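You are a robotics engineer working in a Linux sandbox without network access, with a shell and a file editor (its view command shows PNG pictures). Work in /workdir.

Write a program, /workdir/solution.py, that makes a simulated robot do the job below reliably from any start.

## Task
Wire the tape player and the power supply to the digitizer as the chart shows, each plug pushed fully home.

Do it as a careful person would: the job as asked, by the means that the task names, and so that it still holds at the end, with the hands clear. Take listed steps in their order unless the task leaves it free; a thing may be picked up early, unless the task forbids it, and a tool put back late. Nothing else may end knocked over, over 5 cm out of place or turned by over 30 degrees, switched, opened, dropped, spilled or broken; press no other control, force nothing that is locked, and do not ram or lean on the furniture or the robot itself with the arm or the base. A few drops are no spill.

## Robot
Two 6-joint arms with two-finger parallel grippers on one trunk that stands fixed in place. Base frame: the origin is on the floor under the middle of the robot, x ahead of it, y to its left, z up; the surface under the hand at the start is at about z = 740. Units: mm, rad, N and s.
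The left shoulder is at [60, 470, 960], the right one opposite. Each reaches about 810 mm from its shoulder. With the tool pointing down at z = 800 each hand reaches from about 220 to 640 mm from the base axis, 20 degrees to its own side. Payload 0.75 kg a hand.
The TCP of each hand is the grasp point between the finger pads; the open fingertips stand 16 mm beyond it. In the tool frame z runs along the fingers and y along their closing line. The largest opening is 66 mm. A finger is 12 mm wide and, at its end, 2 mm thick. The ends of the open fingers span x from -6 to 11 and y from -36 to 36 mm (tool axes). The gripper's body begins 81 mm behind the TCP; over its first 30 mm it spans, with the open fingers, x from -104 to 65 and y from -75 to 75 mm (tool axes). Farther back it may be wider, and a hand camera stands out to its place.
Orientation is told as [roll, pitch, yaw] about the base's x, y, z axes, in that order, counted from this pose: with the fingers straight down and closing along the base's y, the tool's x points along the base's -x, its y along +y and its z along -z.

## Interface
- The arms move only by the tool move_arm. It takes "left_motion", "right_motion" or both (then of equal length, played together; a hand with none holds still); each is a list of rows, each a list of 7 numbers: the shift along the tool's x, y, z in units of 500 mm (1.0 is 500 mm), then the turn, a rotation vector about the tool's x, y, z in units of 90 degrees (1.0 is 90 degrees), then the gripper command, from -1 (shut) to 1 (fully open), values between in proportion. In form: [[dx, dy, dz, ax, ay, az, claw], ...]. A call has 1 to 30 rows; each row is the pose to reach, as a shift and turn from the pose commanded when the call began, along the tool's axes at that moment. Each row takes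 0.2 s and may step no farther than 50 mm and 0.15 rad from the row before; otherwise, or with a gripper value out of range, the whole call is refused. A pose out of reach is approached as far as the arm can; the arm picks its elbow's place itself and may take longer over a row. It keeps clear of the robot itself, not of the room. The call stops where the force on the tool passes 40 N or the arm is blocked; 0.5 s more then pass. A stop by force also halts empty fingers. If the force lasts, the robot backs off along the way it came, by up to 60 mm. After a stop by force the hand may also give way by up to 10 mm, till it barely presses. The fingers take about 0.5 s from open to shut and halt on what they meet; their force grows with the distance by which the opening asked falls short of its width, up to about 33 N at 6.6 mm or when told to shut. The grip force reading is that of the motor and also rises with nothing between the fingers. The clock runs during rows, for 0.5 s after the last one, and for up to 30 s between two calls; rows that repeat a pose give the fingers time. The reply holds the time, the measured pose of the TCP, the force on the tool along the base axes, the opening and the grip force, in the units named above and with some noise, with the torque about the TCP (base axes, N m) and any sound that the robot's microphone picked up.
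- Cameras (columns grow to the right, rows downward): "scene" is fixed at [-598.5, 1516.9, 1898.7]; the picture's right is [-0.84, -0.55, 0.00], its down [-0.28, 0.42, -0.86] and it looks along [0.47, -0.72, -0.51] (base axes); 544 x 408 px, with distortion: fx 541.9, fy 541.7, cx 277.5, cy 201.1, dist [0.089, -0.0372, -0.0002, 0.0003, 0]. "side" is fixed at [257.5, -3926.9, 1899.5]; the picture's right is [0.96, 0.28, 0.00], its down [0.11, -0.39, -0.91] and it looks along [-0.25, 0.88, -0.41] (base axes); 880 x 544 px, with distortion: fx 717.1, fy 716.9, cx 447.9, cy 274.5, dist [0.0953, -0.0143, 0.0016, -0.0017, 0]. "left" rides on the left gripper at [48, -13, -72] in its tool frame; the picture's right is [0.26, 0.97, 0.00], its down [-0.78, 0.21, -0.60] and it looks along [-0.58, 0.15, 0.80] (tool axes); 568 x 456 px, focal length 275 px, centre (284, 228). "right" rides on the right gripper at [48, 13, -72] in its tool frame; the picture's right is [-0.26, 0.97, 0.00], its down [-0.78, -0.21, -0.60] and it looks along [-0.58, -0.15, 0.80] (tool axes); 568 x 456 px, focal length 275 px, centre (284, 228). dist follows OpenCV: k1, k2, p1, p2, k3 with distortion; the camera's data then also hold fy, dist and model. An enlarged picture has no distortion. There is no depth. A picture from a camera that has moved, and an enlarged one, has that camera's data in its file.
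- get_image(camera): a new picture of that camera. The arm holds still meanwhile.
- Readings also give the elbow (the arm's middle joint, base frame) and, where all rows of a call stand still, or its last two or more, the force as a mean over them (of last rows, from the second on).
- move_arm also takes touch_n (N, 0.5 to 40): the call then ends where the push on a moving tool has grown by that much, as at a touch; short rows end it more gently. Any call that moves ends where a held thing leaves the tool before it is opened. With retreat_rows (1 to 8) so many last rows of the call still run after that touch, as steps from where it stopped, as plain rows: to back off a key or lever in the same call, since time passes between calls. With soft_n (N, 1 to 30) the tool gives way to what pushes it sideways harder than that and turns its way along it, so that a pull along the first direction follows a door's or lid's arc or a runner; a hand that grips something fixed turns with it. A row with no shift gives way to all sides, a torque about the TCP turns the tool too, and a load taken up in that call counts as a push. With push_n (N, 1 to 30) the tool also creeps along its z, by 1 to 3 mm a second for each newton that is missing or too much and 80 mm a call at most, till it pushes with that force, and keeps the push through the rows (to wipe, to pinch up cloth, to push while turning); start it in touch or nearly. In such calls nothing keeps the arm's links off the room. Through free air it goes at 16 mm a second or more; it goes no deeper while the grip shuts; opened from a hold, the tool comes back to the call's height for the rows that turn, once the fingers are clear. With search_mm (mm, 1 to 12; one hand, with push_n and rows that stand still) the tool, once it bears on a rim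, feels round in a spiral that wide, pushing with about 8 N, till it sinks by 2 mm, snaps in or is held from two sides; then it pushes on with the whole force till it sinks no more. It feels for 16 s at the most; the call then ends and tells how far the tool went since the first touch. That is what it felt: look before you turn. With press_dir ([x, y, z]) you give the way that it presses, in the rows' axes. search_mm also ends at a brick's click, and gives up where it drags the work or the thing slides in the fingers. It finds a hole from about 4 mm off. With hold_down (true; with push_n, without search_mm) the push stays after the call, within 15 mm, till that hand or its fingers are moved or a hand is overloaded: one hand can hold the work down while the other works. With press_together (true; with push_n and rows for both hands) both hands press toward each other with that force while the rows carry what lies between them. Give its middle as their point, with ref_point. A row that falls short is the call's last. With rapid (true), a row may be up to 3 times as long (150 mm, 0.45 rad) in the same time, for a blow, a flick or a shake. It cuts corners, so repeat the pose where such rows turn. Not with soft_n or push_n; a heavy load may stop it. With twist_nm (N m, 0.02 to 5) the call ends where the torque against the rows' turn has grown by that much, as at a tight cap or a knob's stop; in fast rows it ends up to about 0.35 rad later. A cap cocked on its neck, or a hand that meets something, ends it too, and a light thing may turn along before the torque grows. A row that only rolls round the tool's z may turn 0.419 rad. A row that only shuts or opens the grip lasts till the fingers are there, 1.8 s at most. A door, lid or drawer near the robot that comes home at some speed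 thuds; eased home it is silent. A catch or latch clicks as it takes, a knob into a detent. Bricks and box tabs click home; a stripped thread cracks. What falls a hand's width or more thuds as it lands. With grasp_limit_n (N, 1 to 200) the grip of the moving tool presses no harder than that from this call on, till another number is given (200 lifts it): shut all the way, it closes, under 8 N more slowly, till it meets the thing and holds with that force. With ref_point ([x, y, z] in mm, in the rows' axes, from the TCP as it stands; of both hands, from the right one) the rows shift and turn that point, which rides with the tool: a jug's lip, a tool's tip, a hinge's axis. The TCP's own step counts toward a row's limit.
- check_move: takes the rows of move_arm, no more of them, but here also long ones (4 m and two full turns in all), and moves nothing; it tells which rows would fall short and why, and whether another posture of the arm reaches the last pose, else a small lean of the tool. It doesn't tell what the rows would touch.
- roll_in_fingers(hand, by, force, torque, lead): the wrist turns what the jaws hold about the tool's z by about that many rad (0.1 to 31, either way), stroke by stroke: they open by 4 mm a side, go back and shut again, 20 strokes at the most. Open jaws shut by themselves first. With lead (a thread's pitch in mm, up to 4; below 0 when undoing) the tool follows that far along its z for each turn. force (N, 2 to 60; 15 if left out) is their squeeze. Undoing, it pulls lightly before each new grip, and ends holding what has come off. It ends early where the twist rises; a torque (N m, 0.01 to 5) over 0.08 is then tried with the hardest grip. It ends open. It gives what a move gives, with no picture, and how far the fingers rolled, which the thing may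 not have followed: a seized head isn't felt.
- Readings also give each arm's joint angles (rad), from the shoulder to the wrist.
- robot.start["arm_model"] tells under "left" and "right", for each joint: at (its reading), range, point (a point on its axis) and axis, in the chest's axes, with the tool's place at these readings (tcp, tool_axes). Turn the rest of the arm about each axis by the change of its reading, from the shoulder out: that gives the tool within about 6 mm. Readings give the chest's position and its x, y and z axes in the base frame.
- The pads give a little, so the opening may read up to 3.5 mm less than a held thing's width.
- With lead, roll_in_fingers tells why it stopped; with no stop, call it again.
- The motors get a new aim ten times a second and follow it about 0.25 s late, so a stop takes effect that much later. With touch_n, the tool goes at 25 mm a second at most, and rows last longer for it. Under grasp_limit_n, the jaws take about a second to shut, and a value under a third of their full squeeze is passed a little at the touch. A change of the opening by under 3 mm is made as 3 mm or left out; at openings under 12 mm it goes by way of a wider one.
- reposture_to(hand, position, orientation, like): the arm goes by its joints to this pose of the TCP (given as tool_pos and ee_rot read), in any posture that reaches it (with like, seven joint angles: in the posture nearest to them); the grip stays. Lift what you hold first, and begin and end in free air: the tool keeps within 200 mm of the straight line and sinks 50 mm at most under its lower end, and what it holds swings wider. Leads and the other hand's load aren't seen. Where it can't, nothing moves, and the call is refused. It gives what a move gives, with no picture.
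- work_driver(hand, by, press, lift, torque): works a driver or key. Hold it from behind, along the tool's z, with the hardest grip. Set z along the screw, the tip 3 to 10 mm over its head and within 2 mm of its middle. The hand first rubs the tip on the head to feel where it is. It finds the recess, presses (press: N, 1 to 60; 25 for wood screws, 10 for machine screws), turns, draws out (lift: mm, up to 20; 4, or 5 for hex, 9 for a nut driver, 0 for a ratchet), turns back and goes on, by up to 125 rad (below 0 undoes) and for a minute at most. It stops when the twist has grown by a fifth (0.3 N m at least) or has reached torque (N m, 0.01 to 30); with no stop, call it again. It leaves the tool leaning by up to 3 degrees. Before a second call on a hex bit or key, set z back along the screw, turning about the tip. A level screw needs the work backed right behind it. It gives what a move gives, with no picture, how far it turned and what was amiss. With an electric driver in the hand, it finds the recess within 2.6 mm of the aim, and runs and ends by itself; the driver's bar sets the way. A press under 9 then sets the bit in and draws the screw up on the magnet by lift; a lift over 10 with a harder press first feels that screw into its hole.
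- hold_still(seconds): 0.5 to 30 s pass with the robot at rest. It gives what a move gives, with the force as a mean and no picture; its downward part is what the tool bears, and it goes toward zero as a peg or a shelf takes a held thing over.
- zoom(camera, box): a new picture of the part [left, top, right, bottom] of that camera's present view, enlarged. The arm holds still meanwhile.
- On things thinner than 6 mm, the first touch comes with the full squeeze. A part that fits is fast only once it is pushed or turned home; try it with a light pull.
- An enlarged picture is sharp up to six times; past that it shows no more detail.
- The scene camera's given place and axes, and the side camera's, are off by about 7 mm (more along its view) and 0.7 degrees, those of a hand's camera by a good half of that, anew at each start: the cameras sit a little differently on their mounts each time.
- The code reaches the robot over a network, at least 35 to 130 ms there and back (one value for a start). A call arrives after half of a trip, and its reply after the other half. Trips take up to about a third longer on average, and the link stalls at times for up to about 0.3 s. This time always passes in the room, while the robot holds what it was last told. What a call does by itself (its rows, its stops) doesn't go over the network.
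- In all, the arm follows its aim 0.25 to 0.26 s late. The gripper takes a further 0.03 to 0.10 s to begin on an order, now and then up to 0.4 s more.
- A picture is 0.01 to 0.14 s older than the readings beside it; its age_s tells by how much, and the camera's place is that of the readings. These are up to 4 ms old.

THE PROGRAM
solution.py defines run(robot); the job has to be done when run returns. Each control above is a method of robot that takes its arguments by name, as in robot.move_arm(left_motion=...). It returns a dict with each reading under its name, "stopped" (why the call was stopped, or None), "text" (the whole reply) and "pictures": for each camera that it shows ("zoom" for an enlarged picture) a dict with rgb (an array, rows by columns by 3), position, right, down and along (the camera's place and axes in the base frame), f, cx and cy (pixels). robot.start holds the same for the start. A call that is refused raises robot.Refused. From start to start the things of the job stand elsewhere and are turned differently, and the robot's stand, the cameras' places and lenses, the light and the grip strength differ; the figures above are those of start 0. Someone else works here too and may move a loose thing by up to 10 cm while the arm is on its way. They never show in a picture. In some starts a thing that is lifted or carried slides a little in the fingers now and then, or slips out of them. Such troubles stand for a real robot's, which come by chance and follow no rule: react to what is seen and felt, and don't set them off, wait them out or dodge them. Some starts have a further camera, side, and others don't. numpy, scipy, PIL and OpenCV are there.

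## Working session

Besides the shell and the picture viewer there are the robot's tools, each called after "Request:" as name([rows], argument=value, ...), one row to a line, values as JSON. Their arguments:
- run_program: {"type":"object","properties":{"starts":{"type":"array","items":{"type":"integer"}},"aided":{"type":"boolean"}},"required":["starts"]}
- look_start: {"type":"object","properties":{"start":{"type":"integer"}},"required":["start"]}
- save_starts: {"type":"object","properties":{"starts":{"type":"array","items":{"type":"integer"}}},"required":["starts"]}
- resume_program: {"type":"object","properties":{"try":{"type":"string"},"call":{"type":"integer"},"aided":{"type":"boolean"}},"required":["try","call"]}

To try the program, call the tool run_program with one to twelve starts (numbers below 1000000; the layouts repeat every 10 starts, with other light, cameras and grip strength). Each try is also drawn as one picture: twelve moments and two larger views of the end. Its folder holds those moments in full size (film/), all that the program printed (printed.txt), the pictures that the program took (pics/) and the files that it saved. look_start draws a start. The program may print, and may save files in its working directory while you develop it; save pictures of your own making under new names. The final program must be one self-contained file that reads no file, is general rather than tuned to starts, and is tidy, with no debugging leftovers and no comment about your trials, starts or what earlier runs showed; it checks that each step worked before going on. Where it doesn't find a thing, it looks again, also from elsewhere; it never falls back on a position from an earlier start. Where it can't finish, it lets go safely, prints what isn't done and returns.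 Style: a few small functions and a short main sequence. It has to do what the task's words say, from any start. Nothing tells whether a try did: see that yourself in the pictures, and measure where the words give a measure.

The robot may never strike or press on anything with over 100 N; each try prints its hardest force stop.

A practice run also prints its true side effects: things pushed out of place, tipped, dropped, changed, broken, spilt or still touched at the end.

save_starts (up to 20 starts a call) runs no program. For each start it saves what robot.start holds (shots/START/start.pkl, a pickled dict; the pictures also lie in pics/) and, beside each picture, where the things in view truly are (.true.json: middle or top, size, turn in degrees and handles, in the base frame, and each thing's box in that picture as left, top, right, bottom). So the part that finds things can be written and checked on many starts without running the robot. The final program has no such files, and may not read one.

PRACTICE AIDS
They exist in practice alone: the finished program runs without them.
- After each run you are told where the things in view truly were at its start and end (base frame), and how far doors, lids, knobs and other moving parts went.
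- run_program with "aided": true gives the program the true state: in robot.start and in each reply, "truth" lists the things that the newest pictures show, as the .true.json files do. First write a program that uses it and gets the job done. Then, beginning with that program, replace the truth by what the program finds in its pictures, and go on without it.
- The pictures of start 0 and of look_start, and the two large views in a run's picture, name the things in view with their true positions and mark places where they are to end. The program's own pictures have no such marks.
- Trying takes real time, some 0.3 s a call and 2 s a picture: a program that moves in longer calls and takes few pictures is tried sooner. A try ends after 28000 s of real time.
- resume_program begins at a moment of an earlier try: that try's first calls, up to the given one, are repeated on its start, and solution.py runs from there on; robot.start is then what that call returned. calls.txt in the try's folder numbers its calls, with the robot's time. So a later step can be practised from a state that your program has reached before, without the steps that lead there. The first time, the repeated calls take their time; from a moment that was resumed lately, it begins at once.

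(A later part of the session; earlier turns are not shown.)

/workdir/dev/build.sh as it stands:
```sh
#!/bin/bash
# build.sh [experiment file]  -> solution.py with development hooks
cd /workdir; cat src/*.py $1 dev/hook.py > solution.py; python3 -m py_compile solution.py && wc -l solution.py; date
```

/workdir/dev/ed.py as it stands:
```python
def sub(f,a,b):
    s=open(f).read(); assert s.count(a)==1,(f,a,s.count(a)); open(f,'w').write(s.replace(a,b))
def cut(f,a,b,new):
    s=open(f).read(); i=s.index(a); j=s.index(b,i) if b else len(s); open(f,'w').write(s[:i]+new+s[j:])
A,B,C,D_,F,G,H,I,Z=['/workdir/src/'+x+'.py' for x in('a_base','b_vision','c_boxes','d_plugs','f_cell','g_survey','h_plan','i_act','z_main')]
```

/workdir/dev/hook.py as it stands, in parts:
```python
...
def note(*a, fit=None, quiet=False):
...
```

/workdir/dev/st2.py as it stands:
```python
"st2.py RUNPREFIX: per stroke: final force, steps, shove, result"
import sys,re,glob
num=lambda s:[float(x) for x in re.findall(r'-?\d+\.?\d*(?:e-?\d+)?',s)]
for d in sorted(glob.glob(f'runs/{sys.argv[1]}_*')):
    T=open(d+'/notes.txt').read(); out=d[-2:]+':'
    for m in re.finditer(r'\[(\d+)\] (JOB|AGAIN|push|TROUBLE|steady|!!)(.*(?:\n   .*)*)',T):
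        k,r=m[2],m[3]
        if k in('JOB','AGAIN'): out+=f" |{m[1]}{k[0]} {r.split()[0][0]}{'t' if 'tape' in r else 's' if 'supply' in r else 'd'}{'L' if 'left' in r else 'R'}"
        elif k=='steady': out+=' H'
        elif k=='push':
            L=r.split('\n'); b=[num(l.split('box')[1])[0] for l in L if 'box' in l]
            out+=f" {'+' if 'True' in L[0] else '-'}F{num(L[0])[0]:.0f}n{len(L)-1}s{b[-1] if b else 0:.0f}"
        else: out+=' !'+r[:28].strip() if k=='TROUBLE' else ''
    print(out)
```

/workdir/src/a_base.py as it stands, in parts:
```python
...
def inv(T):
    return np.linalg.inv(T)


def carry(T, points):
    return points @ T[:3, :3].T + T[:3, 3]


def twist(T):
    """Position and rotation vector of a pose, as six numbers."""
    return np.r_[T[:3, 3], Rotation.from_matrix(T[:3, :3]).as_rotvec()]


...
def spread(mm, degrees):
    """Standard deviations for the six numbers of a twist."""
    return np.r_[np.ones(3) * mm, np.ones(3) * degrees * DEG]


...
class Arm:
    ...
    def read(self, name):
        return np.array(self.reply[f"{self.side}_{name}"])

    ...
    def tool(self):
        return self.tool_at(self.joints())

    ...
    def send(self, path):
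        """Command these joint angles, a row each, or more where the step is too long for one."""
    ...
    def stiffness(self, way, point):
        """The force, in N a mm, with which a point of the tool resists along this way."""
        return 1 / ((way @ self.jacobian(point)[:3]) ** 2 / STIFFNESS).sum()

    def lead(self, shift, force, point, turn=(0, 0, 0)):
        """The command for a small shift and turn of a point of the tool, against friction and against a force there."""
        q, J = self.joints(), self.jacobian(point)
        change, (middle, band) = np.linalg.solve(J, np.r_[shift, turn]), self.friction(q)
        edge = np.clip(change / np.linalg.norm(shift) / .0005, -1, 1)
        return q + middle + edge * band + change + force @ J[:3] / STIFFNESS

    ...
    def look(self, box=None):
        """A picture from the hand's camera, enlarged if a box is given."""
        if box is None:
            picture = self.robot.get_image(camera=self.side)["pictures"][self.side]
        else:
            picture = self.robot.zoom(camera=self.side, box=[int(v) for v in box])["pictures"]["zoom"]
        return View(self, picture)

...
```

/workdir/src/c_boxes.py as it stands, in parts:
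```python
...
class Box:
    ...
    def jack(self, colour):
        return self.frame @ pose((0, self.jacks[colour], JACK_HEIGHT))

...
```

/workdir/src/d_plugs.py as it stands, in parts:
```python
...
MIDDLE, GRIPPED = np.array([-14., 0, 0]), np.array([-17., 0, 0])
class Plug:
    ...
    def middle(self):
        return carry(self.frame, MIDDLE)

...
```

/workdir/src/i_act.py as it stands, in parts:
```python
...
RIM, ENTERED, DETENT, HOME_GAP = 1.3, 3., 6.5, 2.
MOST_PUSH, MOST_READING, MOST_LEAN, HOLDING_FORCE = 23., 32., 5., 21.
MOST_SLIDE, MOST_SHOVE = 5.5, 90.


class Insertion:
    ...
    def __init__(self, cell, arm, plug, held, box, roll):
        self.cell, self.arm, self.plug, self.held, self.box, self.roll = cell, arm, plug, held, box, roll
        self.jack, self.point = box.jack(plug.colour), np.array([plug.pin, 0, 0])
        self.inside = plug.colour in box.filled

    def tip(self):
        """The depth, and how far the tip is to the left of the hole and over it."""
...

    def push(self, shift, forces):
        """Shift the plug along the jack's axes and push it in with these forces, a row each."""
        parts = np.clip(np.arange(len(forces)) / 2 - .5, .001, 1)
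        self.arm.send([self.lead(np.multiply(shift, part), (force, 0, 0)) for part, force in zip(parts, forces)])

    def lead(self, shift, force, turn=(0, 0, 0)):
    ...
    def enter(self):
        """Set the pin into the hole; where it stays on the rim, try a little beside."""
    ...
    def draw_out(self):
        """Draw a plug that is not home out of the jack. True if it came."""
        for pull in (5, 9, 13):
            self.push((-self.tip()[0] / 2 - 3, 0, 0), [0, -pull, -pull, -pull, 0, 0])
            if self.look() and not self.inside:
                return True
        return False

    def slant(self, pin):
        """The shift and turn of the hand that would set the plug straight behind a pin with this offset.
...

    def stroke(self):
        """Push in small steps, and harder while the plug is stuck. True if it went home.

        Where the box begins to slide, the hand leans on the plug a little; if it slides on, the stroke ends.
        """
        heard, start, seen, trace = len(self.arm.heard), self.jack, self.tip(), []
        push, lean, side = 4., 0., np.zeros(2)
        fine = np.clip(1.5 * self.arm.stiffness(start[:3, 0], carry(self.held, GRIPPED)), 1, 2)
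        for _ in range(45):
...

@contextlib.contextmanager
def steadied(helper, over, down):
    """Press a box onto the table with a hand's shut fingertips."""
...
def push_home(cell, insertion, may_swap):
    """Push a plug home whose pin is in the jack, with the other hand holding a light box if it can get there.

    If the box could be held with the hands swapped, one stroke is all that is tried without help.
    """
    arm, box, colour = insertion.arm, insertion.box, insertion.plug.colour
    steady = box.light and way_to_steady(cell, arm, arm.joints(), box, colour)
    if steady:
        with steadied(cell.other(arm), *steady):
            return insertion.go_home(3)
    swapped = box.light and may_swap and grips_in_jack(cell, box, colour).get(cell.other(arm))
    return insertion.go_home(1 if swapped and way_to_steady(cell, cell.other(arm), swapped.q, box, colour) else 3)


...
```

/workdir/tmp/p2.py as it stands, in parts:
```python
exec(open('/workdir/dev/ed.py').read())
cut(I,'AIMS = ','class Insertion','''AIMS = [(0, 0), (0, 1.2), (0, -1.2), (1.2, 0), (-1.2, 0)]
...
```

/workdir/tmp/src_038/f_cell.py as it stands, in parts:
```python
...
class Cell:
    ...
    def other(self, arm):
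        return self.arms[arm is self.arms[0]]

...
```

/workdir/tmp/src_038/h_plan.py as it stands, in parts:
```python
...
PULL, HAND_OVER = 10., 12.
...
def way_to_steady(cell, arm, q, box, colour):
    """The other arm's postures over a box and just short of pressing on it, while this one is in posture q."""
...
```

```bash
cd /workdir && python3 dev/nn.py runs/042_*98 700 | cut -c1-900; echo; python3 dev/nn.py runs/042_*49 | cut -c1-400
```

```text
[713] JOB yellow [ 377 -262 747 ] right 33 tape player |[715] TROUBLE the yellow plug does not lie as it did| |[721] TROUBLE the yellow lead can't be drawn clear|
[721] JOB yellow [ 377 -262 747 ] right 33 tape player |[723] TROUBLE the yellow plug does not lie as it did|
[728] PULL yellow [ 377 -262 747 ] right [ 383 -266 747 ] 24 [-47 158 0 ] |[737] descended 1.98 [ 1.8 -0. 1.1]| |[738] pinch 11.6| |[744] drag held back 0.42| |[745] pulled 11.6|
[751] JOB yellow [ 367 -218 747 ] right 24 tape player POP, POP h0.5 find roll30 h0.5 -15.0 h0.4 -5.3 h0.4 10.0(-2,-0) h0.4 P4:14.6- h0.4 16.3(-2,-1) gap[tap r]0.3 gap[tap w]0.7 gap[tap y]-1.5q0.18 gap[tap y]-2.0q0.12 gap[tap y]-1.3q0.15 gap[dig y]0.2 gap[dig w]0.4 gap[dig r]0.3 gap[dig b]-1.5q0.15 gap[dig b]-2.1q0.2 gap[dig b]-1.6q0.26 gap[pow b]-1.7q0.12 gap[pow b]-1.2q0.14 gap[pow b]-1.1q0.14
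[851] JOB black [ 286 -310 747 ] right 24 digitizer find roll0 -21.5 |[867] !! move_arm stopped in row 9 (right hand): the force on the tool passed | |[868] laying down [ 297.2 -147.8 747. ] -50.17| |[869] RESYNC [ 1.6 -4.8 -2.9 -12.1 6.6 10.1]| |[874] TROUBLE stopped in row 9 (right hand): the force on the tool passed its limit|
[889] JOB black [ 276 -161 747 ] right 24 digitizer find roll0 -17.8 -3.7(5,3) -3.6(4,9) -3.9(2,10) |[920] laying down [ 297.2 -246.3 747. ] -53.25| |[925] TROUBLE the black plug did not go into the digitizer|
[937] JOB black [ 298 -262 748] right 24 digitizer find roll0 -12.8 -3.3 2.9 4.4 5.6 6.3 7.0 SNAP P12:11.9+ 11.1
[987] JOB black [ 363 -281 747 ] right 24 power supply find(50,0.85,0.05,d=7,-11) |[998] laying down [ 277.8 -246.3 747. ] -88.16| POP |[1003] TROUBLE the power supply is not where it was| find(158,0.9,0.6,d=1,-13) gap[tap r]2.2 |[1009] TROUBLE the red plug in the tape player is out of reach| gap[tap r]2.2 |[1011] TROUBLE the red plug in the tape player is out of reach| gap[tap r]2.2 |[1013] TROUBLE the red plug in the tape player is out of reach| gap[tap r]2.2 |[1015] TROUBLE the red plug in the tape player is out of reach| gap[tap r]2.1 |[1017] TROUBLE the red plug in the tape player is out of reach| gap[tap r]2.3 |[1019] TROUBLE the red plug in the tape player is out of reach| gap[tap r]2.3 |[1021] TROUBLE the red plug in the tape player is out of reach| gap[tap r]2.2 |[1023] TROUBLE the red plug in the tape player is out of reach|
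cpu 171 s, 369 pictures

[58] calibration 47 3 7 741 find(144,0.88,0.58,d=-52,38)
[73] JOB yellow [388 -28 748] left 24 digitizer find roll-10 -14.3 -2.1(-0,2) -4.0 1.0 2.0 5.6 STEADYr(0,1,4;F26) 7.6 7.8 8.5 9.3 10.7 SNAP P14:13.0+ 12.8
[147] JOB black [456 70 748] right 24 digitizer |[151] pick 24.0 -10.0 0.0| find roll0 -13.3 -2.2(0,2) -3.5 3.7 STEADYl(1,-1,2;F27) 5.0 6.0 6.7 7.9 10.0 P13:10.0+ 11.0(-0,-2)
[215] JOB white [ 361 -232 748] right 24 digitizer |[218] pick 24.0 -10.0 0.0| find roll0 -14.6<2> -2.8 2.2 3.8 6.2 7.2 8.1 8.9 9.5<3> 9.5 9.7 9.8 10.2 P19:9.8- 10.3 gap[dig w]4.6 |[292] AGAIN white digitizer left| gap[dig w]4.3 |[302] descended 3.52 [ 0.2 -1.3 2.4]| 9.5 STEADYr(1,-1,4;F25) 10.7 SNAP P9:12.0+ 12.1
[332] JOB red [ 294 -237 748] right 24 digitizer find roll0 -15.2 -3.5 3.4 STEADYl(2,-1,5;F24) 3.8 6.7 8.1 9.0 10.3 11.4 SNAP P13:14.2+ 14.6
[397] JOB black [ 385 -381 748] right 24 power supply |[401] TROUBLE the black plug does not lie as it did|
[432] JOB yellow [383 90 748] left 24 tape player find roll0 -12.5 -2.6 3.9 4.8 7.5 8.8 9.2 9.9 SNAP P12:12.3+ 12.7
[485] JOB white [335 135 751 ] left 24 tape player |[488] pick 24.0 20.0 -0.35| find roll10 -13.5 -2.9 3.8 5.2 5.5 6.6 8.0 8.1 9.1 9.6 SNAP P13:12.6+ 13.7
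[547] JOB red [338 323 748] left 24 tape player find roll10 -15.0<2> -4.1 -1.8(-2,2) -2.2 -3.5 0.2 0.2 2.0 6.5 7.1 8.2 9.8 SNAP P14:13.5+ 13.2 gap[pow b]-1.3q0.14 gap[pow b]-1.0q0.15 gap[pow b]-1.0q0.14
[693] PULL black [427 35 748] right [449 6 748] 24 [ -94 -154 0 ] |[700] pinch 0.0| |[700] TROUBLE the fingers missed the black lead| gap[pow b]-1.4q0.12 gap[pow b]-1.1q0.15 gap[pow b]-1.0q0.13
[776] PULL black [ 217 -407 748] right [ 236 -458 748] 34 [119 152 0 ] |[783] pinch 0.0| |[783] TROUBLE the fingers missed the black lead| gap[pow b]-1.2q0.15 gap[pow b]-1.0q0.16 gap[pow b]-1.0q0.14 |[857] TROUBLE no arm can look there| gap[pow b]-1.3q0.14 gap[pow b]-1.1q0.13 gap[pow b]-1.0q0.14
[926] PULL black [ 437 -125 748] right [ 474 -122 748] 24 [-119 -162 0 ] |[935] descended 1.75 [0.6 0.1 1.2]| |[936] pinch 0.0| |[936] TROUBLE the fingers missed the black lead| gap[pow b]-1.4q0.12 gap[pow b]-1.1q0.14 gap[pow b]-1.0q0.13
cpu 160 s, 354 pictures
```

```bash
cd /workdir && ls runs/042_start98 runs/042_start98/film; ls runs/042_start98/pics | head -5; ls runs/042_start98/pics | wc -l; python3 dev/nn.py runs/042_*98 0 700 | cut -c1-700; grep -n "saw\|STEP" runs/042_start98/notes.txt | awk -F'[][]' '$2>550 && $2<760' | cut -c1-200
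```

```text
runs/042_start98:
calls.txt
film
film.png
fits.pkl
log.pkl
notes.txt
pics
printed.txt
solution.py

runs/042_start98/film:
00_0s.png
01_54s.png
02_99s.png
03_167s.png
04_267s.png
05_374s.png
06_582s.png
07_763s.png
08_941s.png
09_1161s.png
10_1359s.png
11_1600s.png
000_left.json
000_left.png
000_right.json
000_right.png
000_scene.json
746
[58] calibration 47 2 8 740 find(140,0.92,0.38,d=20,32)
[81] JOB yellow [ 327 -322 747 ] right 24 digitizer |[85] pick 32.01 0.0 0.0| find roll0 -12.3 -3.9 1.6 4.4 7.1 7.8 8.8 9.2 9.6 SNAP P14:14.3+ 13.8
[138] JOB black [511 -25 747 ] right 24 digitizer |[142] TROUBLE the black plug does not lie as it did|
[142] JOB white [ 304 -153 747 ] right 24 digitizer |[145] pick 24.0 -20.0 0.0| |[153] descended 2.35 [ 2.1 -0.2 1.3]| find roll0 -13.7 -2.7 0.5 2.3 6.9 7.7 8.5 9.1 SNAP P14:14.1+ 13.8
[200] JOB black [509 -26 750] right 33 digitizer find roll0 -12.4 -3.3 2.2 3.5 5.0 5.3 6.5 6.1 6.2 SNAP P13:10.6+ 10.4
[254] JOB red [ 210 -216 747 ] right 24 digitizer |[257] pick 32.01 -20.0 0.0| find roll0 -13.0 -3.6 2.6 6.7 7.2 7.9 9.2 SNAP P13:12.7+ 14.2
[352] JOB black [ 228 -338 747 ] right 24 power supply |[357] pick 32.01 -10.0 0.0| find roll-10 -12.3 -3.8 2.3 3.5 4.5 5.0 SNAP P12:7.8+ 8.1
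[402] JOB red [589 176 747 ] left 24 False |[406] pick 24.0 -10.0 0.0| |[413] laying down [433.3 -88.7 747. ] -45.75|
[444] JOB red [431 -87 747 ] right 16 tape player find roll49 -14.4 -4.6 -0.2(2,3) -6.2 -4.2 1.2 4.0 6.9 7.7 8.5 SNAP P16:14.0+ 13.0
[508] JOB white [422 63 747 ] right 24 tape player |[510] TROUBLE the white plug does not lie as it did|
[510] JOB white [430 86 747 ] right 24 tape player |[512] pick 24.0 10.0 0.0| find roll38 -11.8 -5.4 1.2 1.1 1.1 7.4 8.3 9.2 11.0<3> 13.6<-3> P14:14.2+ 13.5 gap[tap y]-4.5q0.1 gap[tap y]-2.0q0.12 gap[tap y]-1.3q0.16
[631] PULL yellow [ 367 -156 747 ] right [ 375 -187 747 ] 24 [ 77 118 0 ] |[640] pinch 2.0| |[652] pulled 2.0| gap[tap y]-1.5q0.14 gap[tap y]-2.4q0.12 gap[tap y]-1.3q0.15
cpu 171 s, 369 pictures
278:[566] STEP seek_end 26.28
285:[662] STEP seek_end 26.23
289:[713] saw yellow [(([ 377., -263.]), -33, '')]
290:[713] STEP wire 5.02
292:[715] saw yellow [(([ 378., -263.]), -33, 'crowdedcovered')]
294:[715] STEP pull_clear 14.24
295:[717] saw yellow [(([ 378., -263.]), -33, '')]
296:[718] saw yellow [(([ 377., -263.]), -34, '')]
297:[721] saw yellow [(([ 377., -262.]), -33, 'crowded')]
299:[721] STEP wire 11.92
301:[723] saw yellow [(([ 378., -263.]), -33, 'crowdedcovered')]
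303:[723] STEP pull_clear 18.24
304:[725] saw yellow [(([ 377., -262.]), -33, '')]
305:[726] saw yellow [(([ 377., -262.]), -33, '')]
306:[728] saw yellow [(([ 378., -263.]), -33, 'crowded')]
312:[751] saw yellow [(([ 367., -218.]), -14, '')]
313:[751] STEP wire 5.04
315:[753] saw yellow [(([ 368., -218.]), -14, 'crowded')]
```

```bash
cd /workdir && cat src/d_plugs.py; cat dev/fits.py dev/off.py
```

```text
# ---------------------------------------------------------------- the plugs

PLUG_BODY = [(0, 6.47), (-27.5, 6.47), (-28.2, 5.7), (-28.2, 4.15), (-38.2, 2.92), (-38.2, 2), (-46, 2)]
PHONO_PIN, BARREL_PIN = [(14.2, 0), (14.2, .6), (12.2, 1.6), (0, 1.6)], [(9.5, 0), (9.5, 1.2), (8, 2.55), (0, 2.55)]
MIDDLE, GRIPPED = np.array([-14., 0, 0]), np.array([-17., 0, 0])


class Plug:
    """A plug. Its frame lies in the middle of its body's front, with x along the pin."""

    def __init__(self, colour, frame, pin_shows=True):
        self.colour, self.frame, self.crowded, self.covered = colour, frame, False, False
        pin = (BARREL_PIN if colour == "black" else PHONO_PIN) if pin_shows else [(0, 0)]
        self.profile = np.array(pin + PLUG_BODY, float)
        self.pin = self.profile[0, 0]

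    def middle(self):
        return carry(self.frame, MIDDLE)

    def outline(self, eye):
        """The silhouette: lines along the cones of the profile, and arcs of its rims."""
        rows, turns = [], np.linspace(0, 2 * np.pi, 36, endpoint=False)
        outward = np.c_[0 * turns, np.cos(turns), np.sin(turns)]
        sides = unit(np.diff(self.profile[:-2], axis=0))[:, ::-1] * (1, -1)
        for (x, r), (x1, r1), normal in zip(self.profile, self.profile[1:], sides):
            cosine = (r * normal[1] + (x - eye[0]) * normal[0]) / max(normal[1] * np.hypot(*eye[1:]), 1e-6)
            for sign in (-1, 1) if abs(cosine) < 1 and x - x1 > 1.5 else ():
                turn = heading(eye[1:]) + sign * np.arccos(cosine)
                a, b = ((u, v * np.cos(turn), v * np.sin(turn)) for u, v in ((x, r), (x1, r1)))
                rows += [np.r_[row[:6], .25 if x > 0 else .1] for row in segment(a, b, (UP, UP), 0, 1.2)]
        for (x, r), before, after in zip(self.profile[1:], sides, sides[1:]):
            points = r * outward + (x, 0, 0)
            facing = [((eye - points) * (n[1] * outward + (n[0], 0, 0))).sum(axis=1) > 0 for n in (before, after)]
            rim = np.c_[points, np.cross((1, 0, 0), outward), np.full(len(turns), .25 if x > 0 else .1)]
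            if before[0] * after[1] > before[1] * after[0]:
                rows += list(rim[facing[0] != facing[1]][::1 if r > 3.3 else 3])
        rows = np.array(rows)
        ray = rows[:, None, :3] + unit(eye - rows[:, :3])[:, None] * np.arange(1, 30, 1.5)[:, None]
        radius = np.interp(-ray[..., 0], -self.profile[:, 0], self.profile[:, 1], 0, 0)
        rows = rows[(np.hypot(ray[..., 1], ray[..., 2]) > radius - .15).all(axis=1)]
        return rows[:, :3], rows[:, 3:6], rows[:, 6]

    def fit_in(self, view, guess, play, clear=None, pivots=()):
        """The best fit from near a guess. If that is poor, the plug is also tried shifted, and pivoted in a grip."""
        reach, best = 2 * view.f / np.linalg.norm(guess[:3, 3] - view.camera()[:3, 3]), None
        steps = [(pose((x, y, 0) * play[:3]), 1) for x, y in ((0, 0), (-1, 0), (1, 0), (0, -1), (0, 1), (-2, 0), (2, 0))]
        steps += [(pose(GRIPPED, (0, pivot * DEG, 0)) @ pose(-GRIPPED), 1.12) for pivot in pivots]
        for step, gain in steps:
            fit = Fit(view, self.outline, guess @ step, play, reach, clear)
            best = fit if best is None or fit.count > gain * best.count else best
            if best.quality > .85:
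                break
        return best

    def hull(self):
        turns = np.arange(12) * np.pi / 6
        return np.array([(x, r * np.cos(a), r * np.sin(a)) for x, r in self.profile for a in turns])


def patch(xs, ys):
    return np.array([(x, y, 0) for x in xs for y in ys], float)


def ramp(values, low, high):
    return np.clip((values - low) / (high - low), 0, 1)


# Patches round a plug's middle, and how much its colour there counts for or against a plug.
PLUG_PATTERN = [(patch(range(-11, 13, 3), (-4.5, 4.5)), .7), (patch(range(-36, -15, 2), (0,)), .3),
                (patch(range(-12, 13, 5), (-11, 11)), -.5), (patch(range(-30, -18, 3), (-7, 7)), -.3),
                (patch(range(19, 27, 2), (-5.5, 5.5)), -.3), (patch((32, 36), range(-6, 7, 3)), -.6)]
CABLE_PATTERN = [(patch(range(-12, 13, 3), (0,)), 1), (patch(range(-10, 11, 4), (-6, 6)), -1)]
BESIDE_PLUG = patch(range(-13, 8, 2), (-14, -12, -10, 10, 12, 14))
ON_PLUG = patch(range(-14, 13, 2), (-2, 0, 2))
BESIDE_CABLE = patch(range(-12, 13, 3), (-15, -12, -9, -7, 7, 9, 12, 15))
PLANK_FRONT, PLANK_BOTTOM, PLANK_TOP = 183., 770., 837.


def lead_colours(rgb, valid):
    """How much each pixel of a picture of the table has each lead's colour, from 0 to 1."""
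    r, g, b = np.moveaxis(np.log(rgb + np.float32(4)), -1, 0)
    shades, known = np.dstack([g - 3.5, g - r, g - b]), valid[::4, ::4]
    small = np.clip(shades[::4, ::4] * (60, 150, 150) + 128.5, 0, 255).astype(np.uint8)
    small[~known] = np.median(small[known], axis=0) if known.any() else 0
    table = (cv2.resize(np.float32(cv2.medianBlur(small, 15)), rgb.shape[1::-1]) - 128) / np.float32((60, 150, 150))
    light, cyan, yellow = np.moveaxis(shades - table, -1, 0)
    grey = ramp(cyan - yellow, .04, .13)
    colours = {"black": np.maximum(grey * ramp(-light, 0, .25), ramp(np.minimum(cyan, yellow) - light, .8, 1.2)),
               "yellow": ramp(yellow, .15, .5) * ramp(cyan, -.4, -.2),
               "white": grey * ramp(light, -.25, -.05),
               "red": ramp(-cyan, .2, .5)}
    return {colour: amount * valid for colour, amount in colours.items()}


class Plan:
    """A view of the table redrawn as seen from above, one pixel a mm, sorted by the leads' colours."""

    def __init__(self, view, table, boxes):
        self.view, self.height = view, table + PLUG_RADIUS
        eye = view.camera()[:3, 3]
        above = eye[2] - self.height
        corners = view.on_level(view.size * np.array([(0, 0), (0, 1), (1, 0), (1, 1)]), self.height)[:, :2]
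        self.origin, end = np.clip([corners.min(axis=0), corners.max(axis=0)], eye[:2] - 450, eye[:2] + 450)
        x, y = np.meshgrid(*map(np.arange, self.origin, end + 8))
        self.points = np.dstack([x, y, 0 * x + self.height])
        pixels = view.project(self.points)
        hidden = view.cover([solid for box in boxes for solid in [box.body(1)] + box.plug_bodies()])
        self.valid = sample(view.clear * (1 - hidden), pixels, cv2.INTER_NEAREST) > 0
        self.valid &= np.linalg.norm(self.points - eye, axis=2) < 1.8 * above
        for z in (PLANK_BOTTOM, PLANK_TOP):
            self.valid &= x + (eye[0] - x) * (z - self.height) / above > PLANK_FRONT
        self.rgb = sample(cv2.GaussianBlur(view.rgb, (0, 0), .3 + view.f / above / 3), pixels)
        self.colours = lead_colours(self.rgb, self.valid)
        self.clutter = np.max(list(self.colours.values()), axis=0)

    def at(self, image, points):
        """The mean of an image over each of these sets of points."""
        pixels = points.reshape(-1, points.shape[-2], 3)[..., :2] - self.origin
        return sample(np.asarray(image, np.float32), pixels).mean(axis=1)

    def sees(self, places, margin):
        return self.at(self.valid, places[:, None] + patch(*[(-margin, 0, margin)] * 2)) > .99

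    def match(self, colour, pattern, places, yaws):
        """How well a pattern fits at each of these headings and places, up to 1."""
        scores = 0
        for points, weight in pattern:
            image = np.where(self.valid, self.colours[colour], weight < 0) - np.float32(weight < 0)
            means = [self.at(image, places[:, None] + carry(level((0, 0, 0), yaw), points)) for yaw in yaws]
            scores = scores + weight * (np.array(means) + (weight < 0))
        return scores

    def guesses(self, colour):
        """Frames where the patches of this colour have the shape of a plug, and how well."""
        thick = cv2.blur(self.colours[colour], (9, 9)) > .6
        count, labels = cv2.connectedComponents(thick.astype(np.uint8))
        yaws = np.arange(0, 360, 6) * DEG
        for places in (self.points[labels == i] for i in range(1, count)):
            scores = self.match(colour, PLUG_PATTERN, places, yaws) if 25 < len(places) < 2500 else np.zeros(1)
            if scores.max() > .55:
                k = scores.max(axis=1).argmax()
                yield level(places[scores[k] > scores.max() - .03].mean(axis=0), yaws[k]) @ pose(-MIDDLE), scores.max()

    def fit_lying(self, plug):
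        """The fit of a plug that lies flat or, if that is poor, with one end up."""
        fits = []
        for tilt in np.array([0, 20, -15]) * DEG:
            middle = self.view.on_level(self.view.project(plug.middle()), self.height + 20 * abs(tilt))
            guess = level(middle, heading(plug.frame[:3, 0])) @ pose(turn=(0, tilt, 0)) @ pose(-MIDDLE)
            fits.append(plug.fit_in(self.view, guess, spread((3, 2, 2), (1, 5, 6))))
            if fits[-1].quality > .8 or not fits[0].count:
                break
        return max(fits, key=lambda fit: fit.count)

    def resting(self, plug, frame):
        """A fitted frame made level if it nearly is, and set on the table along the line of sight if it nearly touches."""
        tilt = -np.arcsin(frame[2, 0])
        turn = level((0, 0, 0), heading(frame[:3, 0])) @ pose(turn=(0, tilt * (abs(tilt) > 8 * DEG), 0))
        lowest = self.height - PLUG_RADIUS - carry(turn, plug.hull()[:-12] - MIDDLE)[:, 2].min()
        middle = carry(frame, MIDDLE)
        if middle[2] < lowest + 8:
            middle = self.view.on_level(self.view.project(middle), lowest)
        return pose(middle) @ turn @ pose(-MIDDLE)

    def plugs(self, colour, known=()):
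        """The plugs of this colour that lie in view; the known ones are also sought by their edges alone."""
        found = []
        for frame, score in [*self.guesses(colour), *((plug.frame, .6) for plug in known)]:
            plug = Plug(colour, frame)
            if any(np.linalg.norm(plug.middle() - other.middle()) < 14 for other in found):
                continue
            fit = self.fit_lying(plug)
            if fit.count > 35 and fit.quality > max(.55, 1.35 - score):
                plug.frame = self.resting(plug, fit.pose())
                around = level(self.view.on_level(self.view.project(plug.middle()), self.height), heading(plug.frame[:3, 0]))
                plug.crowded = self.at(self.clutter > .7, carry(around, BESIDE_PLUG))[0] > .04
                plug.covered = plug.crowded and self.at(self.colours[colour] < .4, carry(around, ON_PLUG))[0] > .08
                found.append(plug)
        return found

    def is_free(self, frame, beside):
        return self.at(self.clutter > .7, carry(frame, beside))[0] < .03

    def cables(self, colour, plugs):
        """Frames on this colour's cable and on its plugs, x along them, where they lie free enough to be pinched."""
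        places, yaws, found = self.points[self.colours[colour] > .7][::2], np.arange(0, 180, 6) * DEG, []
        if 0 < len(places) < 20000:
            scores = self.match(colour, CABLE_PATTERN, places, yaws)
            for j in np.argsort(-scores.max(axis=0))[:(scores.max(axis=0) > .8).sum()]:
                if all(np.linalg.norm(places[j] - other[:3, 3]) > 12 for other in found):
                    found.append(level(places[j], yaws[scores[:, j].argmax()]))
        found = [frame for frame in found if self.is_free(frame, BESIDE_CABLE)]
        for frame in found:
            frame[:2, 3] = self.view.on_level(self.view.project(frame[:3, 3]), self.height - PLUG_RADIUS + 2)[:2]
        on_plugs = [plug.frame @ pose((x, 0, 0)) for plug in plugs for x in (-7, -16, -25, -34)]
        return found + [frame for frame in on_plugs if self.is_free(frame, BESIDE_PLUG + (2.5, 0, 0))]
# fits.py run_dir first last [cols scale] : pictures of the log with the logged fits drawn
exec(open('/workdir/dev/off.py').read())
D='/workdir/runs/'+sys.argv[1]; log=pickle.load(open(D+'/log.pkl','rb')); F=pickle.load(open(D+'/fits.pkl','rb'))
want=eval('['+sys.argv[2]+']'); want=[j for w in want for j in (w if isinstance(w,range) else [w])]
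ims=[];lab=[]
for i in want:
    if i>=len(log) or log[i][0] not in('zoom','get_image'): continue
    p=pic(log[i][2]); im=cv2.resize((255*(p['rgb']/255.)**.75).astype(np.uint8),None,fx=2,fy=2)
    for j,rel,pts,good in F:
        if j!=i: continue
        c=carry(rel,pts); px=np.array([p['cx'],p['cy']])+p['f']*c[:,:2]/c[:,2:]
        for u,g in zip(px,good): cv2.circle(im,tuple(np.round(u*8-2).astype(int)),10,(0,255,0) if g else (255,0,255),-1,cv2.LINE_AA,2)
    ims.append(im); lab.append(str(i))
mont(ims,'/workdir/tmp/m0.png',int(sys.argv[3]) if len(sys.argv)>3 else 4,scale=float(sys.argv[4]) if len(sys.argv)>4 else .8,labels=lab)
"offline helpers: load the program and logged views"
import glob,pickle,sys,types,os,time
sys.path.insert(0,'/workdir/dev')
exec('\n'.join(open(f).read() for f in sorted(glob.glob('/workdir/src/*.py'))))
from mont import mont
def note(*a,**k):
    if VERB: print(*a)
VERB=False
def pic(o):
    p=dict(list(o['pictures'].values())[0])
    if p['rgb'].ndim<3: p['rgb']=np.ascontiguousarray(cv2.imdecode(p['rgb'],1)[...,::-1])
    return p
np.set_printoptions(precision=2,suppress=True,linewidth=200)
def load(D):
    D=D if '/' in D else glob.glob(f'/workdir/runs/{D}_*')[0]
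    log=pickle.load(open(D+'/log.pkl','rb')); rob=types.SimpleNamespace(start=log[0][2])
    arms=[Arm(rob,s) for s in ('left','right')]; V=[]
    for i,(n,k,o,*rest) in enumerate(log[1:]):
        if 'left_tool_pos' in o:
            for a in arms: a.reply=o
        if n in('get_image','zoom') and k['camera'] in ('left','right'):
            a=arms[k['camera']=='right']; v=View(a,pic(o)); v.i=i+1; v.truth=o.get('truth'); v.zoom=n=='zoom'; v.tag=rest; V.append(v)
    return log,arms,V
def draw(v,fits=(),mask=True,s=2):
    im=cv2.resize(v.rgb,None,fx=s,fy=s,interpolation=cv2.INTER_CUBIC)
    if mask: cv2.drawContours(im,cv2.findContours(cv2.resize(v.clear,None,fx=s,fy=s),cv2.RETR_LIST,cv2.CHAIN_APPROX_NONE)[0],-1,(0,255,255),1)
    for f in fits:
        if not f.count: continue
        for p,g in zip(v.pixels(carry(f.relative,f.points)),f.good): cv2.circle(im,tuple(np.round((p+.5)*s*4-2).astype(int)),6,(0,255,0) if g else (255,0,255),-1,cv2.LINE_AA,2)
    return im
import json,re
def restore(log,arms,i=-1):
    st=log[i][3]; boxes=make_boxes()
    for a,(o,m,_) in zip(arms,st['arms']): a.offset,a.mount,a.stand=o,m,st.get('stand',np.eye(4))
    for b,f in zip(boxes,st['boxes']): b.frame=f
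    return st['table'],boxes
def all_truth(log):
    T=[]
    for e in log:
        for t in e[2].get('truth') or []:
            if not any(u['name']==t['name'] and np.linalg.norm(np.subtract(u['centre'],t['centre']))<3 for u in T): T.append(t)
    return T

def at(D,i,log=None):
    "cell as it was at call i, and the view of that call"
    log=log or pickle.load(open(D+'/log.pkl','rb')); cell=Cell(types.SimpleNamespace(start=log[0][2])); st=log[i][3]
    for a,(o,m,aim) in zip(cell.arms,st['arms']): a.offset,a.mount,a.stand,a.aim=o,m,st['stand'],aim; a.reply=[e[2] for e in log[:i+1] if 'left_tool_pos' in e[2]][-1]
    for b,f,fl in zip(cell.boxes,st['boxes'],st['filled']): b.frame,b.filled=f,set(fl)
    cell.table=st['table']
    for c,f,cr in st['plugs']: cell.plugs.append(Plug(c,f)); cell.plugs[-1].crowded,cell.plugs[-1].covered=cr if isinstance(cr,tuple) else (False,False)
    return cell,(View(cell.arms[log[i][1]['camera']=='right'],pic(log[i][2])) if log[i][0] in('zoom','get_image') else None)
```

```bash
cd /workdir && python3 dev/fits.py 042_start98 "715,723,728,753,760,761,765,766,768,770,772,774" 4 .42; grep -n "^7[4-7][0-9]" runs/042_start98/calls.txt | cut -c1-150 | head -40
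```

```text
740:740 1184.2 s move_arm
741:741 1185.5 s move_arm
742:742 1186.9 s move_arm
743:743 1188.2 s move_arm
744:744 1189.6 s move_arm
745:745 1191.0 s move_arm
746:746 1192.1 s move_arm
747:747 1194.7 s move_arm
748:748 1196.7 s move_arm
749:749 1200.6 s move_arm
750:750 1200.7 s zoom
751:751 1202.0 s zoom
752:752 1206.4 s move_arm
753:753 1206.4 s zoom
754:754 1211.0 s move_arm
755:755 1212.7 s move_arm
756:756 1214.3 s move_arm
757:757 1215.5 s move_arm
758:758 1216.7 s move_arm
759:759 1218.7 s move_arm
760:760 1219.8 s move_arm
761:761 1221.0 s move_arm
762:762 1222.1 s move_arm
763:763 1223.9 s move_arm
764:764 1225.9 s move_arm
765:765 1225.9 s zoom
766:766 1230.7 s move_arm
767:767 1230.8 s zoom
768:768 1231.2 s zoom
769:769 1233.6 s move_arm
770:770 1235.4 s move_arm
771:771 1235.4 s zoom
772:772 1237.4 s move_arm
773:773 1238.5 s move_arm
774:774 1239.7 s move_arm
775:775 1240.9 s move_arm
776:776 1240.9 s zoom
777:777 1242.9 s move_arm
778:778 1242.9 s zoom
779:779 1244.1 s move_arm
```

View /workdir/tmp/m0.png

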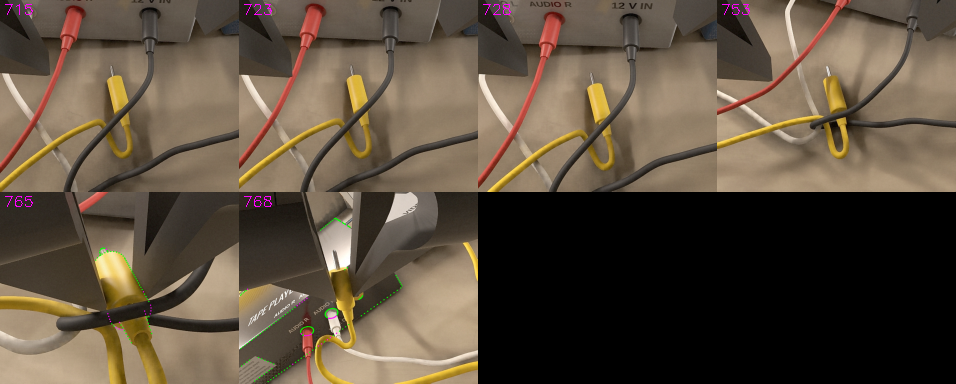

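```bash
cd /workdir && cp -r src tmp/src_042 && grep -n "light\|class Box\|def make_boxes" -A0 src/c_boxes.py; sed -n '/^def make_boxes/,/^$/p' src/c_boxes.py; python3 dev/st2.py 038 | cut -c1-260
```

```text
21:class Box:
--
27:        self.light = self.width < 300
--
123:def make_boxes():
def make_boxes():
    label = np.array([(0, y, z) for y, z in ((50, 25), (151, 25), (151, 65), (50, 65))])
    display = np.array([(x, y, 75) for x, y in ((73.4, -48), (126.5, -48), (126.5, 48), (73.4, 48))])
    return (Box("tape player", (360, 250, 90), {"red": -30, "white": -75, "yellow": -120}, ((-1, 0, 0), label)),
            Box("digitizer", (240, 140, 75), {"yellow": 75, "white": 30, "red": -15, "black": -80}, (UP, display)),
            Box("power supply", (110, 140, 75), {"black": 0}))

28: |116J ydR -F9n17s16 -F7n14s20 |208A ydR +F12n28s14 |289J bdR !the black plug does not lie |293J wdR +F13n17s1 |353J bdR !the black plug does not lie |357J rdR
30: |88J ydL -F9n29s17 +F9n32s9 |221J wdR +F10n21s6 |294J bdR !the black plug does not lie |298J rdR +F12n15s0 |419J bdR
31: |99J ydR +F12n19s3 |159J bdR -F8n22s16 +F10n31s12 |280J wdR +F14n25s5 |348J rdR +F13n16s0 |406J bsR +F12n16s0 |454J ytL
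32: |117J ydR -F8n29s21 -F5n27s16 |242A ydR -F6n28s17 -F9n27s17 |349A ydR -F11n29s16 -F3n25s16 |448A ydR -F8n33s16
33: |109J ydL !the yellow plug does not li |114J bdL +F15n17s4 |173J wdL !the fingers shut to 0.0 mm |236J ydL -F12n32s15 -F12n32s15 |385A ydR
34: |96J bdR !the black plug did not go i |131J bdR -F7n22s16 -F7n16s17 |268J rdR +F13n26s10 |364J ydL
35: |111J ydL !the fingers shut to 0.0 mm |140J wdL +F12n10s0 |199J rdR +F13n16s0 |275J bdR !the fingers did not get dow |297J ydL !the yellow plug does not li
36: |84J ydR +F11n21s3 |153J wdR +F15n23s-0 |220J bdR !the fingers did not get dow |241J rdR +F14n13s-1 |298J bdR +F11n11s1 |347J bsR +F4n25s14 |412J wtL !the white plug does not lie |419J ytL
37: |122J bdR +F11n15s4 |203J wdR +F11n16s1 |270J rdR +F16n29s0 |350J ydL +F12n15s-0 |404J bsR
38: |94J ydR +F10n22s6 |157J bdR -F8n25s15 -F7n34s16 |288A bdR +F8n17s10 |325J wdR +F11n23s8 |402J rdR +F9n18s3 |466J bsR
39: |98J ydL -F12n39s17 -F8n33s15 |251A ydL -F11n42s16 -F7n28s15 |390A ydL -F7n22s16 !the yellow plug did not go |449J bdR -F6n11s19 -F9n25s16 |544A bdR -F6n22s16
48: |91J bdR +F10n15s2 |154J ydR -F8n42s17 -F6n22s15 |295A ydR -F8n30s16 -F6n39s17 |419A ydR +F10n35s15 |482J wdR
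```

```bash
cd /workdir && cat src/c_boxes.py | sed -n 1,135p
```

```text
# ---------------------------------------------------------------- the boxes

TABLE, JACK_HEIGHT, JACK_RADIUS, PLUG_RADIUS, FEET = 740., 45., 9.2, 6.5, 4.6


def segment(a, b, normals, slack, spacing=6.):
    """Rows of point, direction, the normals of the faces on both sides, and slack."""
    a, b = np.array(a, float), np.array(b, float)
    n = max(2, int(np.linalg.norm(b - a) / spacing))
    return [np.r_[a + (b - a) * (i + .5) / n, unit(b - a), normals[0], normals[1], slack] for i in range(n)]


def block(xs, ys, zs, spacing=np.inf):
    """Points that fill a cuboid, or only its corners."""
    spans = (np.unique(np.linspace(a, b, int((b - a) / spacing) + 2)) for a, b in (xs, ys, zs))
    return np.array(list(itertools.product(*spans)))


class Box:
    """A device. Its frame lies on the table under the middle of its front, x pointing into it."""

    def __init__(self, name, size, jacks, panel=None):
        self.name, self.jacks, self.frame, self.filled, self.shoved = name, jacks, None, set(), 0.
        self.width, self.depth, self.height = size
        self.light = self.width < 300
        front, top, left = (-1, 0, 0), (0, 0, 1), (0, 1, 0)
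        x0, x1, y, z = .9, self.depth - .9, self.width / 2 - .7, self.height - .9
        rows = segment((x0, -y, z), (x0, y, z), (front, top), .7, 4)
        rows += segment((x1, -y, z), (x1, y, z), (top, top), .7)
        rows += segment((x0, -y, FEET), (x0, y, FEET), (front, front), 1., 6)
        for s in (-1, 1):
            side = np.multiply(left, s)
            rows += segment((x0, s * y, z), (x1, s * y, z), (side, top), .7)
            rows += segment((x0, s * y, FEET), (x0, s * y, z), (side, front), .7, 4)
        if panel:
            normal, corners = panel
            for a, b in zip(corners, np.roll(corners, 1, axis=0)):
                rows += segment(a + .08 * (b - a), b - .08 * (b - a), (normal, normal), .2, 5)
        for y, a in itertools.product(jacks.values(), np.arange(32) * np.pi / 16):
            rim = (-.15, y + JACK_RADIUS * np.cos(a), JACK_HEIGHT + JACK_RADIUS * np.sin(a))
            rows.append(np.r_[rim, 0, -np.sin(a), np.cos(a), front, front, .12])
        self.edges = np.array(rows)
        self.paint = (("red", block((0, 0), np.add((-4, 4), jacks["red"]), (41, 49))) if "red" in jacks
                      else ("blue", block((10, 130), (-45, 45), (self.height,) * 2, 50)))

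    def outline(self, eye):
        rays = unit(eye - self.edges[:, :3])
        facing = np.maximum((rays * self.edges[:, 6:9]).sum(axis=1), (rays * self.edges[:, 9:12]).sum(axis=1))
        edges = self.edges[facing > .15]
        return edges[:, :3], edges[:, 3:6], edges[:, 12]

    def jack(self, colour):
        return self.frame @ pose((0, self.jacks[colour], JACK_HEIGHT))

    def fit_jack(self, view, colour, guess, play):
        """The fit of the whole box, told as the pose of one jack."""
        origin = np.array([0, self.jacks[colour], JACK_HEIGHT])

        def outline(eye):
            points, tangents, slack = self.outline(eye + origin)
            return points - origin, tangents, slack
        return Fit(view, outline, guess, play, view.f / 45)

    def place_by_jack(self, colour, jack):
        self.frame = upright(jack @ pose((0, -self.jacks[colour], -JACK_HEIGHT)), self.frame[2, 3])

    def body(self, margin=0.):
        half = self.width / 2 + margin
        return carry(self.frame, block((-margin, self.depth + margin), (-half, half), (0, self.height + margin)))

    def plug_bodies(self, but=None):
        return [carry(self.jack(colour), block((-42, 0), (-7, 7), (-8, 7))) for colour in self.filled - {but}]

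    def distance(self, points):
        """How far these points are outside the box and the plugs in it."""
        local, half = carry(inv(self.frame), points), np.array([self.depth, self.width, self.height]) / 2
        beyond = np.abs(local - half * (1, 0, 1)) - half
        gaps = [np.linalg.norm(np.maximum(beyond, 0), axis=-1) + np.minimum(beyond.max(axis=-1), 0)]
        for colour in self.filled:
            y = self.jacks[colour]
            nearest = np.clip(local, (-40, y, JACK_HEIGHT), (0, y, JACK_HEIGHT))
            gaps.append(np.linalg.norm(local - nearest, axis=-1) - PLUG_RADIUS)
        return np.min(gaps, axis=0)

    def painted(self, view, frame, shifts=np.zeros((1, 3))):
        """How much of the box's own colour shows where it should, for each shift of a frame."""
        paint = np.float32(tints(view.rgb)[self.paint[0]] > .1) - .4 * view.clear
        return sample(paint, view.project(carry(frame, self.paint[1])[:, None] + shifts)).mean(axis=0)

    def likely_frames(self, view):
        """The frames that suit a view best, up to 12 cm and 40 degrees from the present one."""
        dx, dy = (cv2.Sobel(view.lab, cv2.CV_32F, *order) / 4 for order in ((1, 0), (0, 1)))
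        steep = np.array([np.linalg.norm(dx * np.cos(a) + dy * np.sin(a), axis=2) for a in np.arange(8) * np.pi / 8])
        sharp, grow = np.float32((steep > 3) & (steep > .95 * steep.max(axis=0))), np.ones((int(view.f / 40) | 1,) * 2)
        edges = [(cv2.dilate(image, grow) - .4) * view.clear for image in sharp]
        shifts, found = block((-120, 120), (-120, 120), (0, 0), 6), []
        for turn in np.arange(-39, 40, 3) * DEG:
            frame = self.frame @ pose(turn=UP * turn)
            points, tangents, _ = (rows[::3] for rows in self.outline(carry(inv(frame), view.camera()[:3, 3])))
            along = view.project(carry(frame, points + tangents)) - view.project(carry(frame, points))
            bins = np.round(heading(along.T) * 8 / np.pi + 4).astype(int) % 8
            pixels = view.project(carry(frame, points)[:, None] + shifts)
            scores = 15 * self.painted(view, frame, shifts)
            scores += sum(sample(edges[k], pixels[bins == k]).sum(axis=0) for k in set(bins))
            found.append((scores.max(), pose(shifts[scores.argmax()]) @ frame))
        return [frame for _, frame in sorted(found, key=lambda item: -item[0])[:6]]

    def find_in(self, view):
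        """Set the frame by a view, also if the box has been moved. False if it isn't seen."""
        fits = [Fit(view, self.outline, frame, spread((6, 6, 1), (.3, .3, 3)), view.f / 40)
                for frame in [self.frame] + self.likely_frames(view)]
        fit = max(fits, key=lambda fit: fit.count * fit.quality ** 2)
        note("find", self.name, fit.count, fit.quality, self.painted(view, fit.pose())[0], twist(inv(self.frame) @ fit.pose()) / spread(1, 1), fit=fit)
        stayed = np.linalg.norm((fit.pose() - self.frame)[:3, 3]) < 4
        if fit.count < (30 if stayed else 70) or fit.quality < .6 or self.painted(view, fit.pose())[0] < -.15:
            return False
        self.frame = upright(fit.pose(), self.frame[2, 3])
        return True


def make_boxes():
    label = np.array([(0, y, z) for y, z in ((50, 25), (151, 25), (151, 65), (50, 65))])
    display = np.array([(x, y, 75) for x, y in ((73.4, -48), (126.5, -48), (126.5, 48), (73.4, 48))])
    return (Box("tape player", (360, 250, 90), {"red": -30, "white": -75, "yellow": -120}, ((-1, 0, 0), label)),
            Box("digitizer", (240, 140, 75), {"yellow": 75, "white": 30, "red": -15, "black": -80}, (UP, display)),
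            Box("power supply", (110, 140, 75), {"black": 0}))


def find_discs(view, colour, z):
    """Places of the round patches of this colour that have the size of a jack."""
    mask = (cv2.GaussianBlur(tints(view.rgb)[colour], (0, 0), .7) > .17).astype(np.uint8)
    for contour in cv2.findContours(mask, cv2.RETR_EXTERNAL, cv2.CHAIN_APPROX_NONE)[0]:
        if len(contour) < 14:
```

```bash
cd /workdir && cat > tmp/p1.py <<'EOF'
exec(open('/workdir/dev/ed.py').read())
sub(I,'''MOST_PUSH, MOST_READING, MOST_LEAN, HOLDING_FORCE = 23., 32., 5., 21.
MOST_SLIDE, MOST_SHOVE = 5.5, 90.
''','''MOST_PUSH, MOST_READING, JABS, HOLDING_FORCE = 20., 32., (20., 24., 27.), 21.
MOST_LEAN, LEANING_SLIDE, MOST_SLIDE, MOST_SHOVE = 5., 5.5, 14., 90.
''')
sub(I,'''        self.inside = plug.colour in box.filled

    def tip''','''        self.inside, self.heard_before = plug.colour in box.filled, len(arm.heard)

    def snapped(self):
        return "snap" in self.arm.heard[self.heard_before:]

    def is_home(self):
        return self.look() and self.tip()[0] > self.plug.pin - 1 or self.snapped()

    def tip''')
sub(I,'''    def push(self, shift, forces):
        """Shift the plug along the jack's axes and push it in with these forces, a row each."""
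        parts = np.clip(np.arange(len(forces)) / 2 - .5, .001, 1)
        self.arm.send([self.lead(np.multiply(shift, part), (force, 0, 0)) for part, force in zip(parts, forces)])
''','''    def push(self, shift, forces, turn=(0, 0, 0)):
        """Shift and turn the plug along the jack's axes and push it in with these forces, a row each."""
        parts = np.clip(np.arange(len(forces)) / 2 - .5, .001, 1)
        self.arm.send([self.lead(np.multiply(shift, part), (force, 0, 0), np.multiply(turn, part))
                       for part, force in zip(parts, forces)])
''')
cut(I,'    def stroke(self):','@contextlib.contextmanager\ndef steadied','''    def stroke(self, leaning):
        """Push in small steps, and harder while the plug is stuck. True if it went home.

        Where the box begins to slide, the hand may lean on the plug a little; if it slides on, the stroke ends.
        """
        start, seen, trace = self.jack, self.tip(), []
        push, lean, side = 4., 0., np.zeros(2)
        fine = np.clip(1.5 * self.arm.stiffness(start[:3, 0], carry(self.held, GRIPPED)), 1, 2)
        for _ in range(45):
            depth, (aside, turn) = self.tip()[0], self.slant(seen[1:])
            aside[1] = -.3 if lean else aside[1]
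            side = np.clip(side + aside - np.clip(aside, -.3, .3), (-3, -4), (3, 1.5))
            self.arm.send([self.lead((.8, *aside), (push, side[0], side[1] - lean), turn)])
            trace.append("\\n   F%.1f %s d%.1f e%s" % (push, side - (0, lean), self.tip()[0], self.slant(seen[1:])[0]))
            trace[-1] += " R%.0f" % (self.arm.read("force") @ -self.jack[:3, 0])
            if self.snapped():
                break
            if abs(self.tip()[0] - seen[0]) > .7:
                if not self.look():
                    break
                seen, slid = self.tip(), (inv(start) @ self.jack)[0, 3]
                trace[-1] += " SEEN %s ang %s box %s" % (seen, np.degrees((inv(self.jack) @ self.arm.tool() @ self.held)[1:3, 0]), (twist(inv(start) @ self.jack) / spread(1, 1))[[0, 1, 5]])
                if seen[0] > self.plug.pin - .3 or slid > (LEANING_SLIDE if leaning else MOST_SLIDE):
                    break
                if leaning and slid > 1.3 + lean / 2 and seen[0] > self.plug.pin - DETENT:
                    push, lean = push - 1, min(lean + 2.5, MOST_LEAN)
            elif self.tip()[0] < depth + .4:
                push += (2 if push < 8 else fine) / (1 if np.linalg.norm(aside) < .6 else 3)
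            if push > MOST_PUSH or np.linalg.norm(self.arm.read("force")) > MOST_READING:
                break
        note("push", push, fine, self.tip()[0], self.snapped() or seen[0] > self.plug.pin - .3, *trace)
        self.push((1, 0, 0), [push / 2, 3])
        return self.is_home()

    def jab(self, push):
        """A short, firm push, for where the joints' friction takes up most of a steady one. True if it went home."""
        aside, turn = self.slant(self.tip()[1:])
        note("jab", push, self.tip(), aside)
        self.push((2, *aside), [2, 4, 7, 4 + push / 2, push, push, 6, 4, 4], turn)
        return self.is_home()

    def go_home(self, tries, leaning=False):
        """Push till the plug is heard to snap or seen to be home. If the box slid away, the plug is set in anew."""
        limit = self.box.shoved + 4
        if self.stroke(leaning) or any(self.box.shoved < limit and self.inside and self.jab(push) for push in JABS):
            return True
        return self.box.shoved > limit and tries > 1 and self.draw_out() and self.enter() and self.go_home(tries - 1, leaning)


''')
sub(I,'''    return insertion.go_home(1 if swapped and way_to_steady(cell, cell.other(arm), swapped.q, box, colour) else 3)''',
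'''    tries = 1 if swapped and way_to_steady(cell, cell.other(arm), swapped.q, box, colour) else 3
    return insertion.go_home(tries, leaning=box.gives_way(colour))''')
sub(C,'''    def fit_jack(self''','''    def gives_way(self, colour):
        """Whether the box may slide before a plug snaps into this jack: it is small, or pushed far off its middle."""
        return self.light and (self.width < 150 or abs(self.jacks[colour]) > 50)

    def fit_jack(self''')
EOF
python3 tmp/p1.py && cat > dev/st2.py <<'EOF'
"st2.py RUNPREFIX: per stroke: final force, steps, shove, result"
import sys,re,glob
num=lambda s:[float(x) for x in re.findall(r'-?\d+\.?\d*(?:e-?\d+)?',s)]
for d in sorted(glob.glob(f'runs/{sys.argv[1]}_*')):
    T=open(d+'/notes.txt').read(); out=d.split('start')[1]+':'
    for m in re.finditer(r'\[(\d+)\] (JOB|AGAIN|push|TROUBLE|steady|!!|jab|heard|PULL|laying)(.*(?:\n   .*)*)',T):
        k,r=m[2],m[3]
        if k in('JOB','AGAIN'): out+=f" |{m[1]}{k[0]} {r.split()[0][0]}{'t' if 'tape' in r else 's' if 'supply' in r else '_' if 'False' in r else 'd'}{'L' if 'left' in r else 'R'}"
        elif k=='steady': out+=' H'
        elif k=='PULL': out+=f' |{m[1]}PULL{r.split()[0][0]}'
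        elif k=='laying': out+=' lay'
        elif k=='jab': out+=f' j{num(r)[0]:.0f}'
        elif k=='heard': out+='*' if r.strip()=='snap' and out[-3:-2]=='j' else '' if r.strip()=='snap' else ' '+r.strip().upper()
        elif k=='push':
            L=r.split('\n'); b=[num(l.split('box')[1])[0] for l in L if 'box' in l]
            out+=f" {'+' if 'True' in L[0] else '-'}F{num(L[0])[0]:.0f}s{b[-1] if b else 0:.0f}"
        elif k=='TROUBLE': out+=' !lie' if 'does not lie' in r else ' !'+r[:28].strip()
    print(out+('  CRASH' if 'Traceback' in T else ''))
EOF
dev/build.sh
```

```text
1958 solution.py
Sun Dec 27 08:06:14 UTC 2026
```

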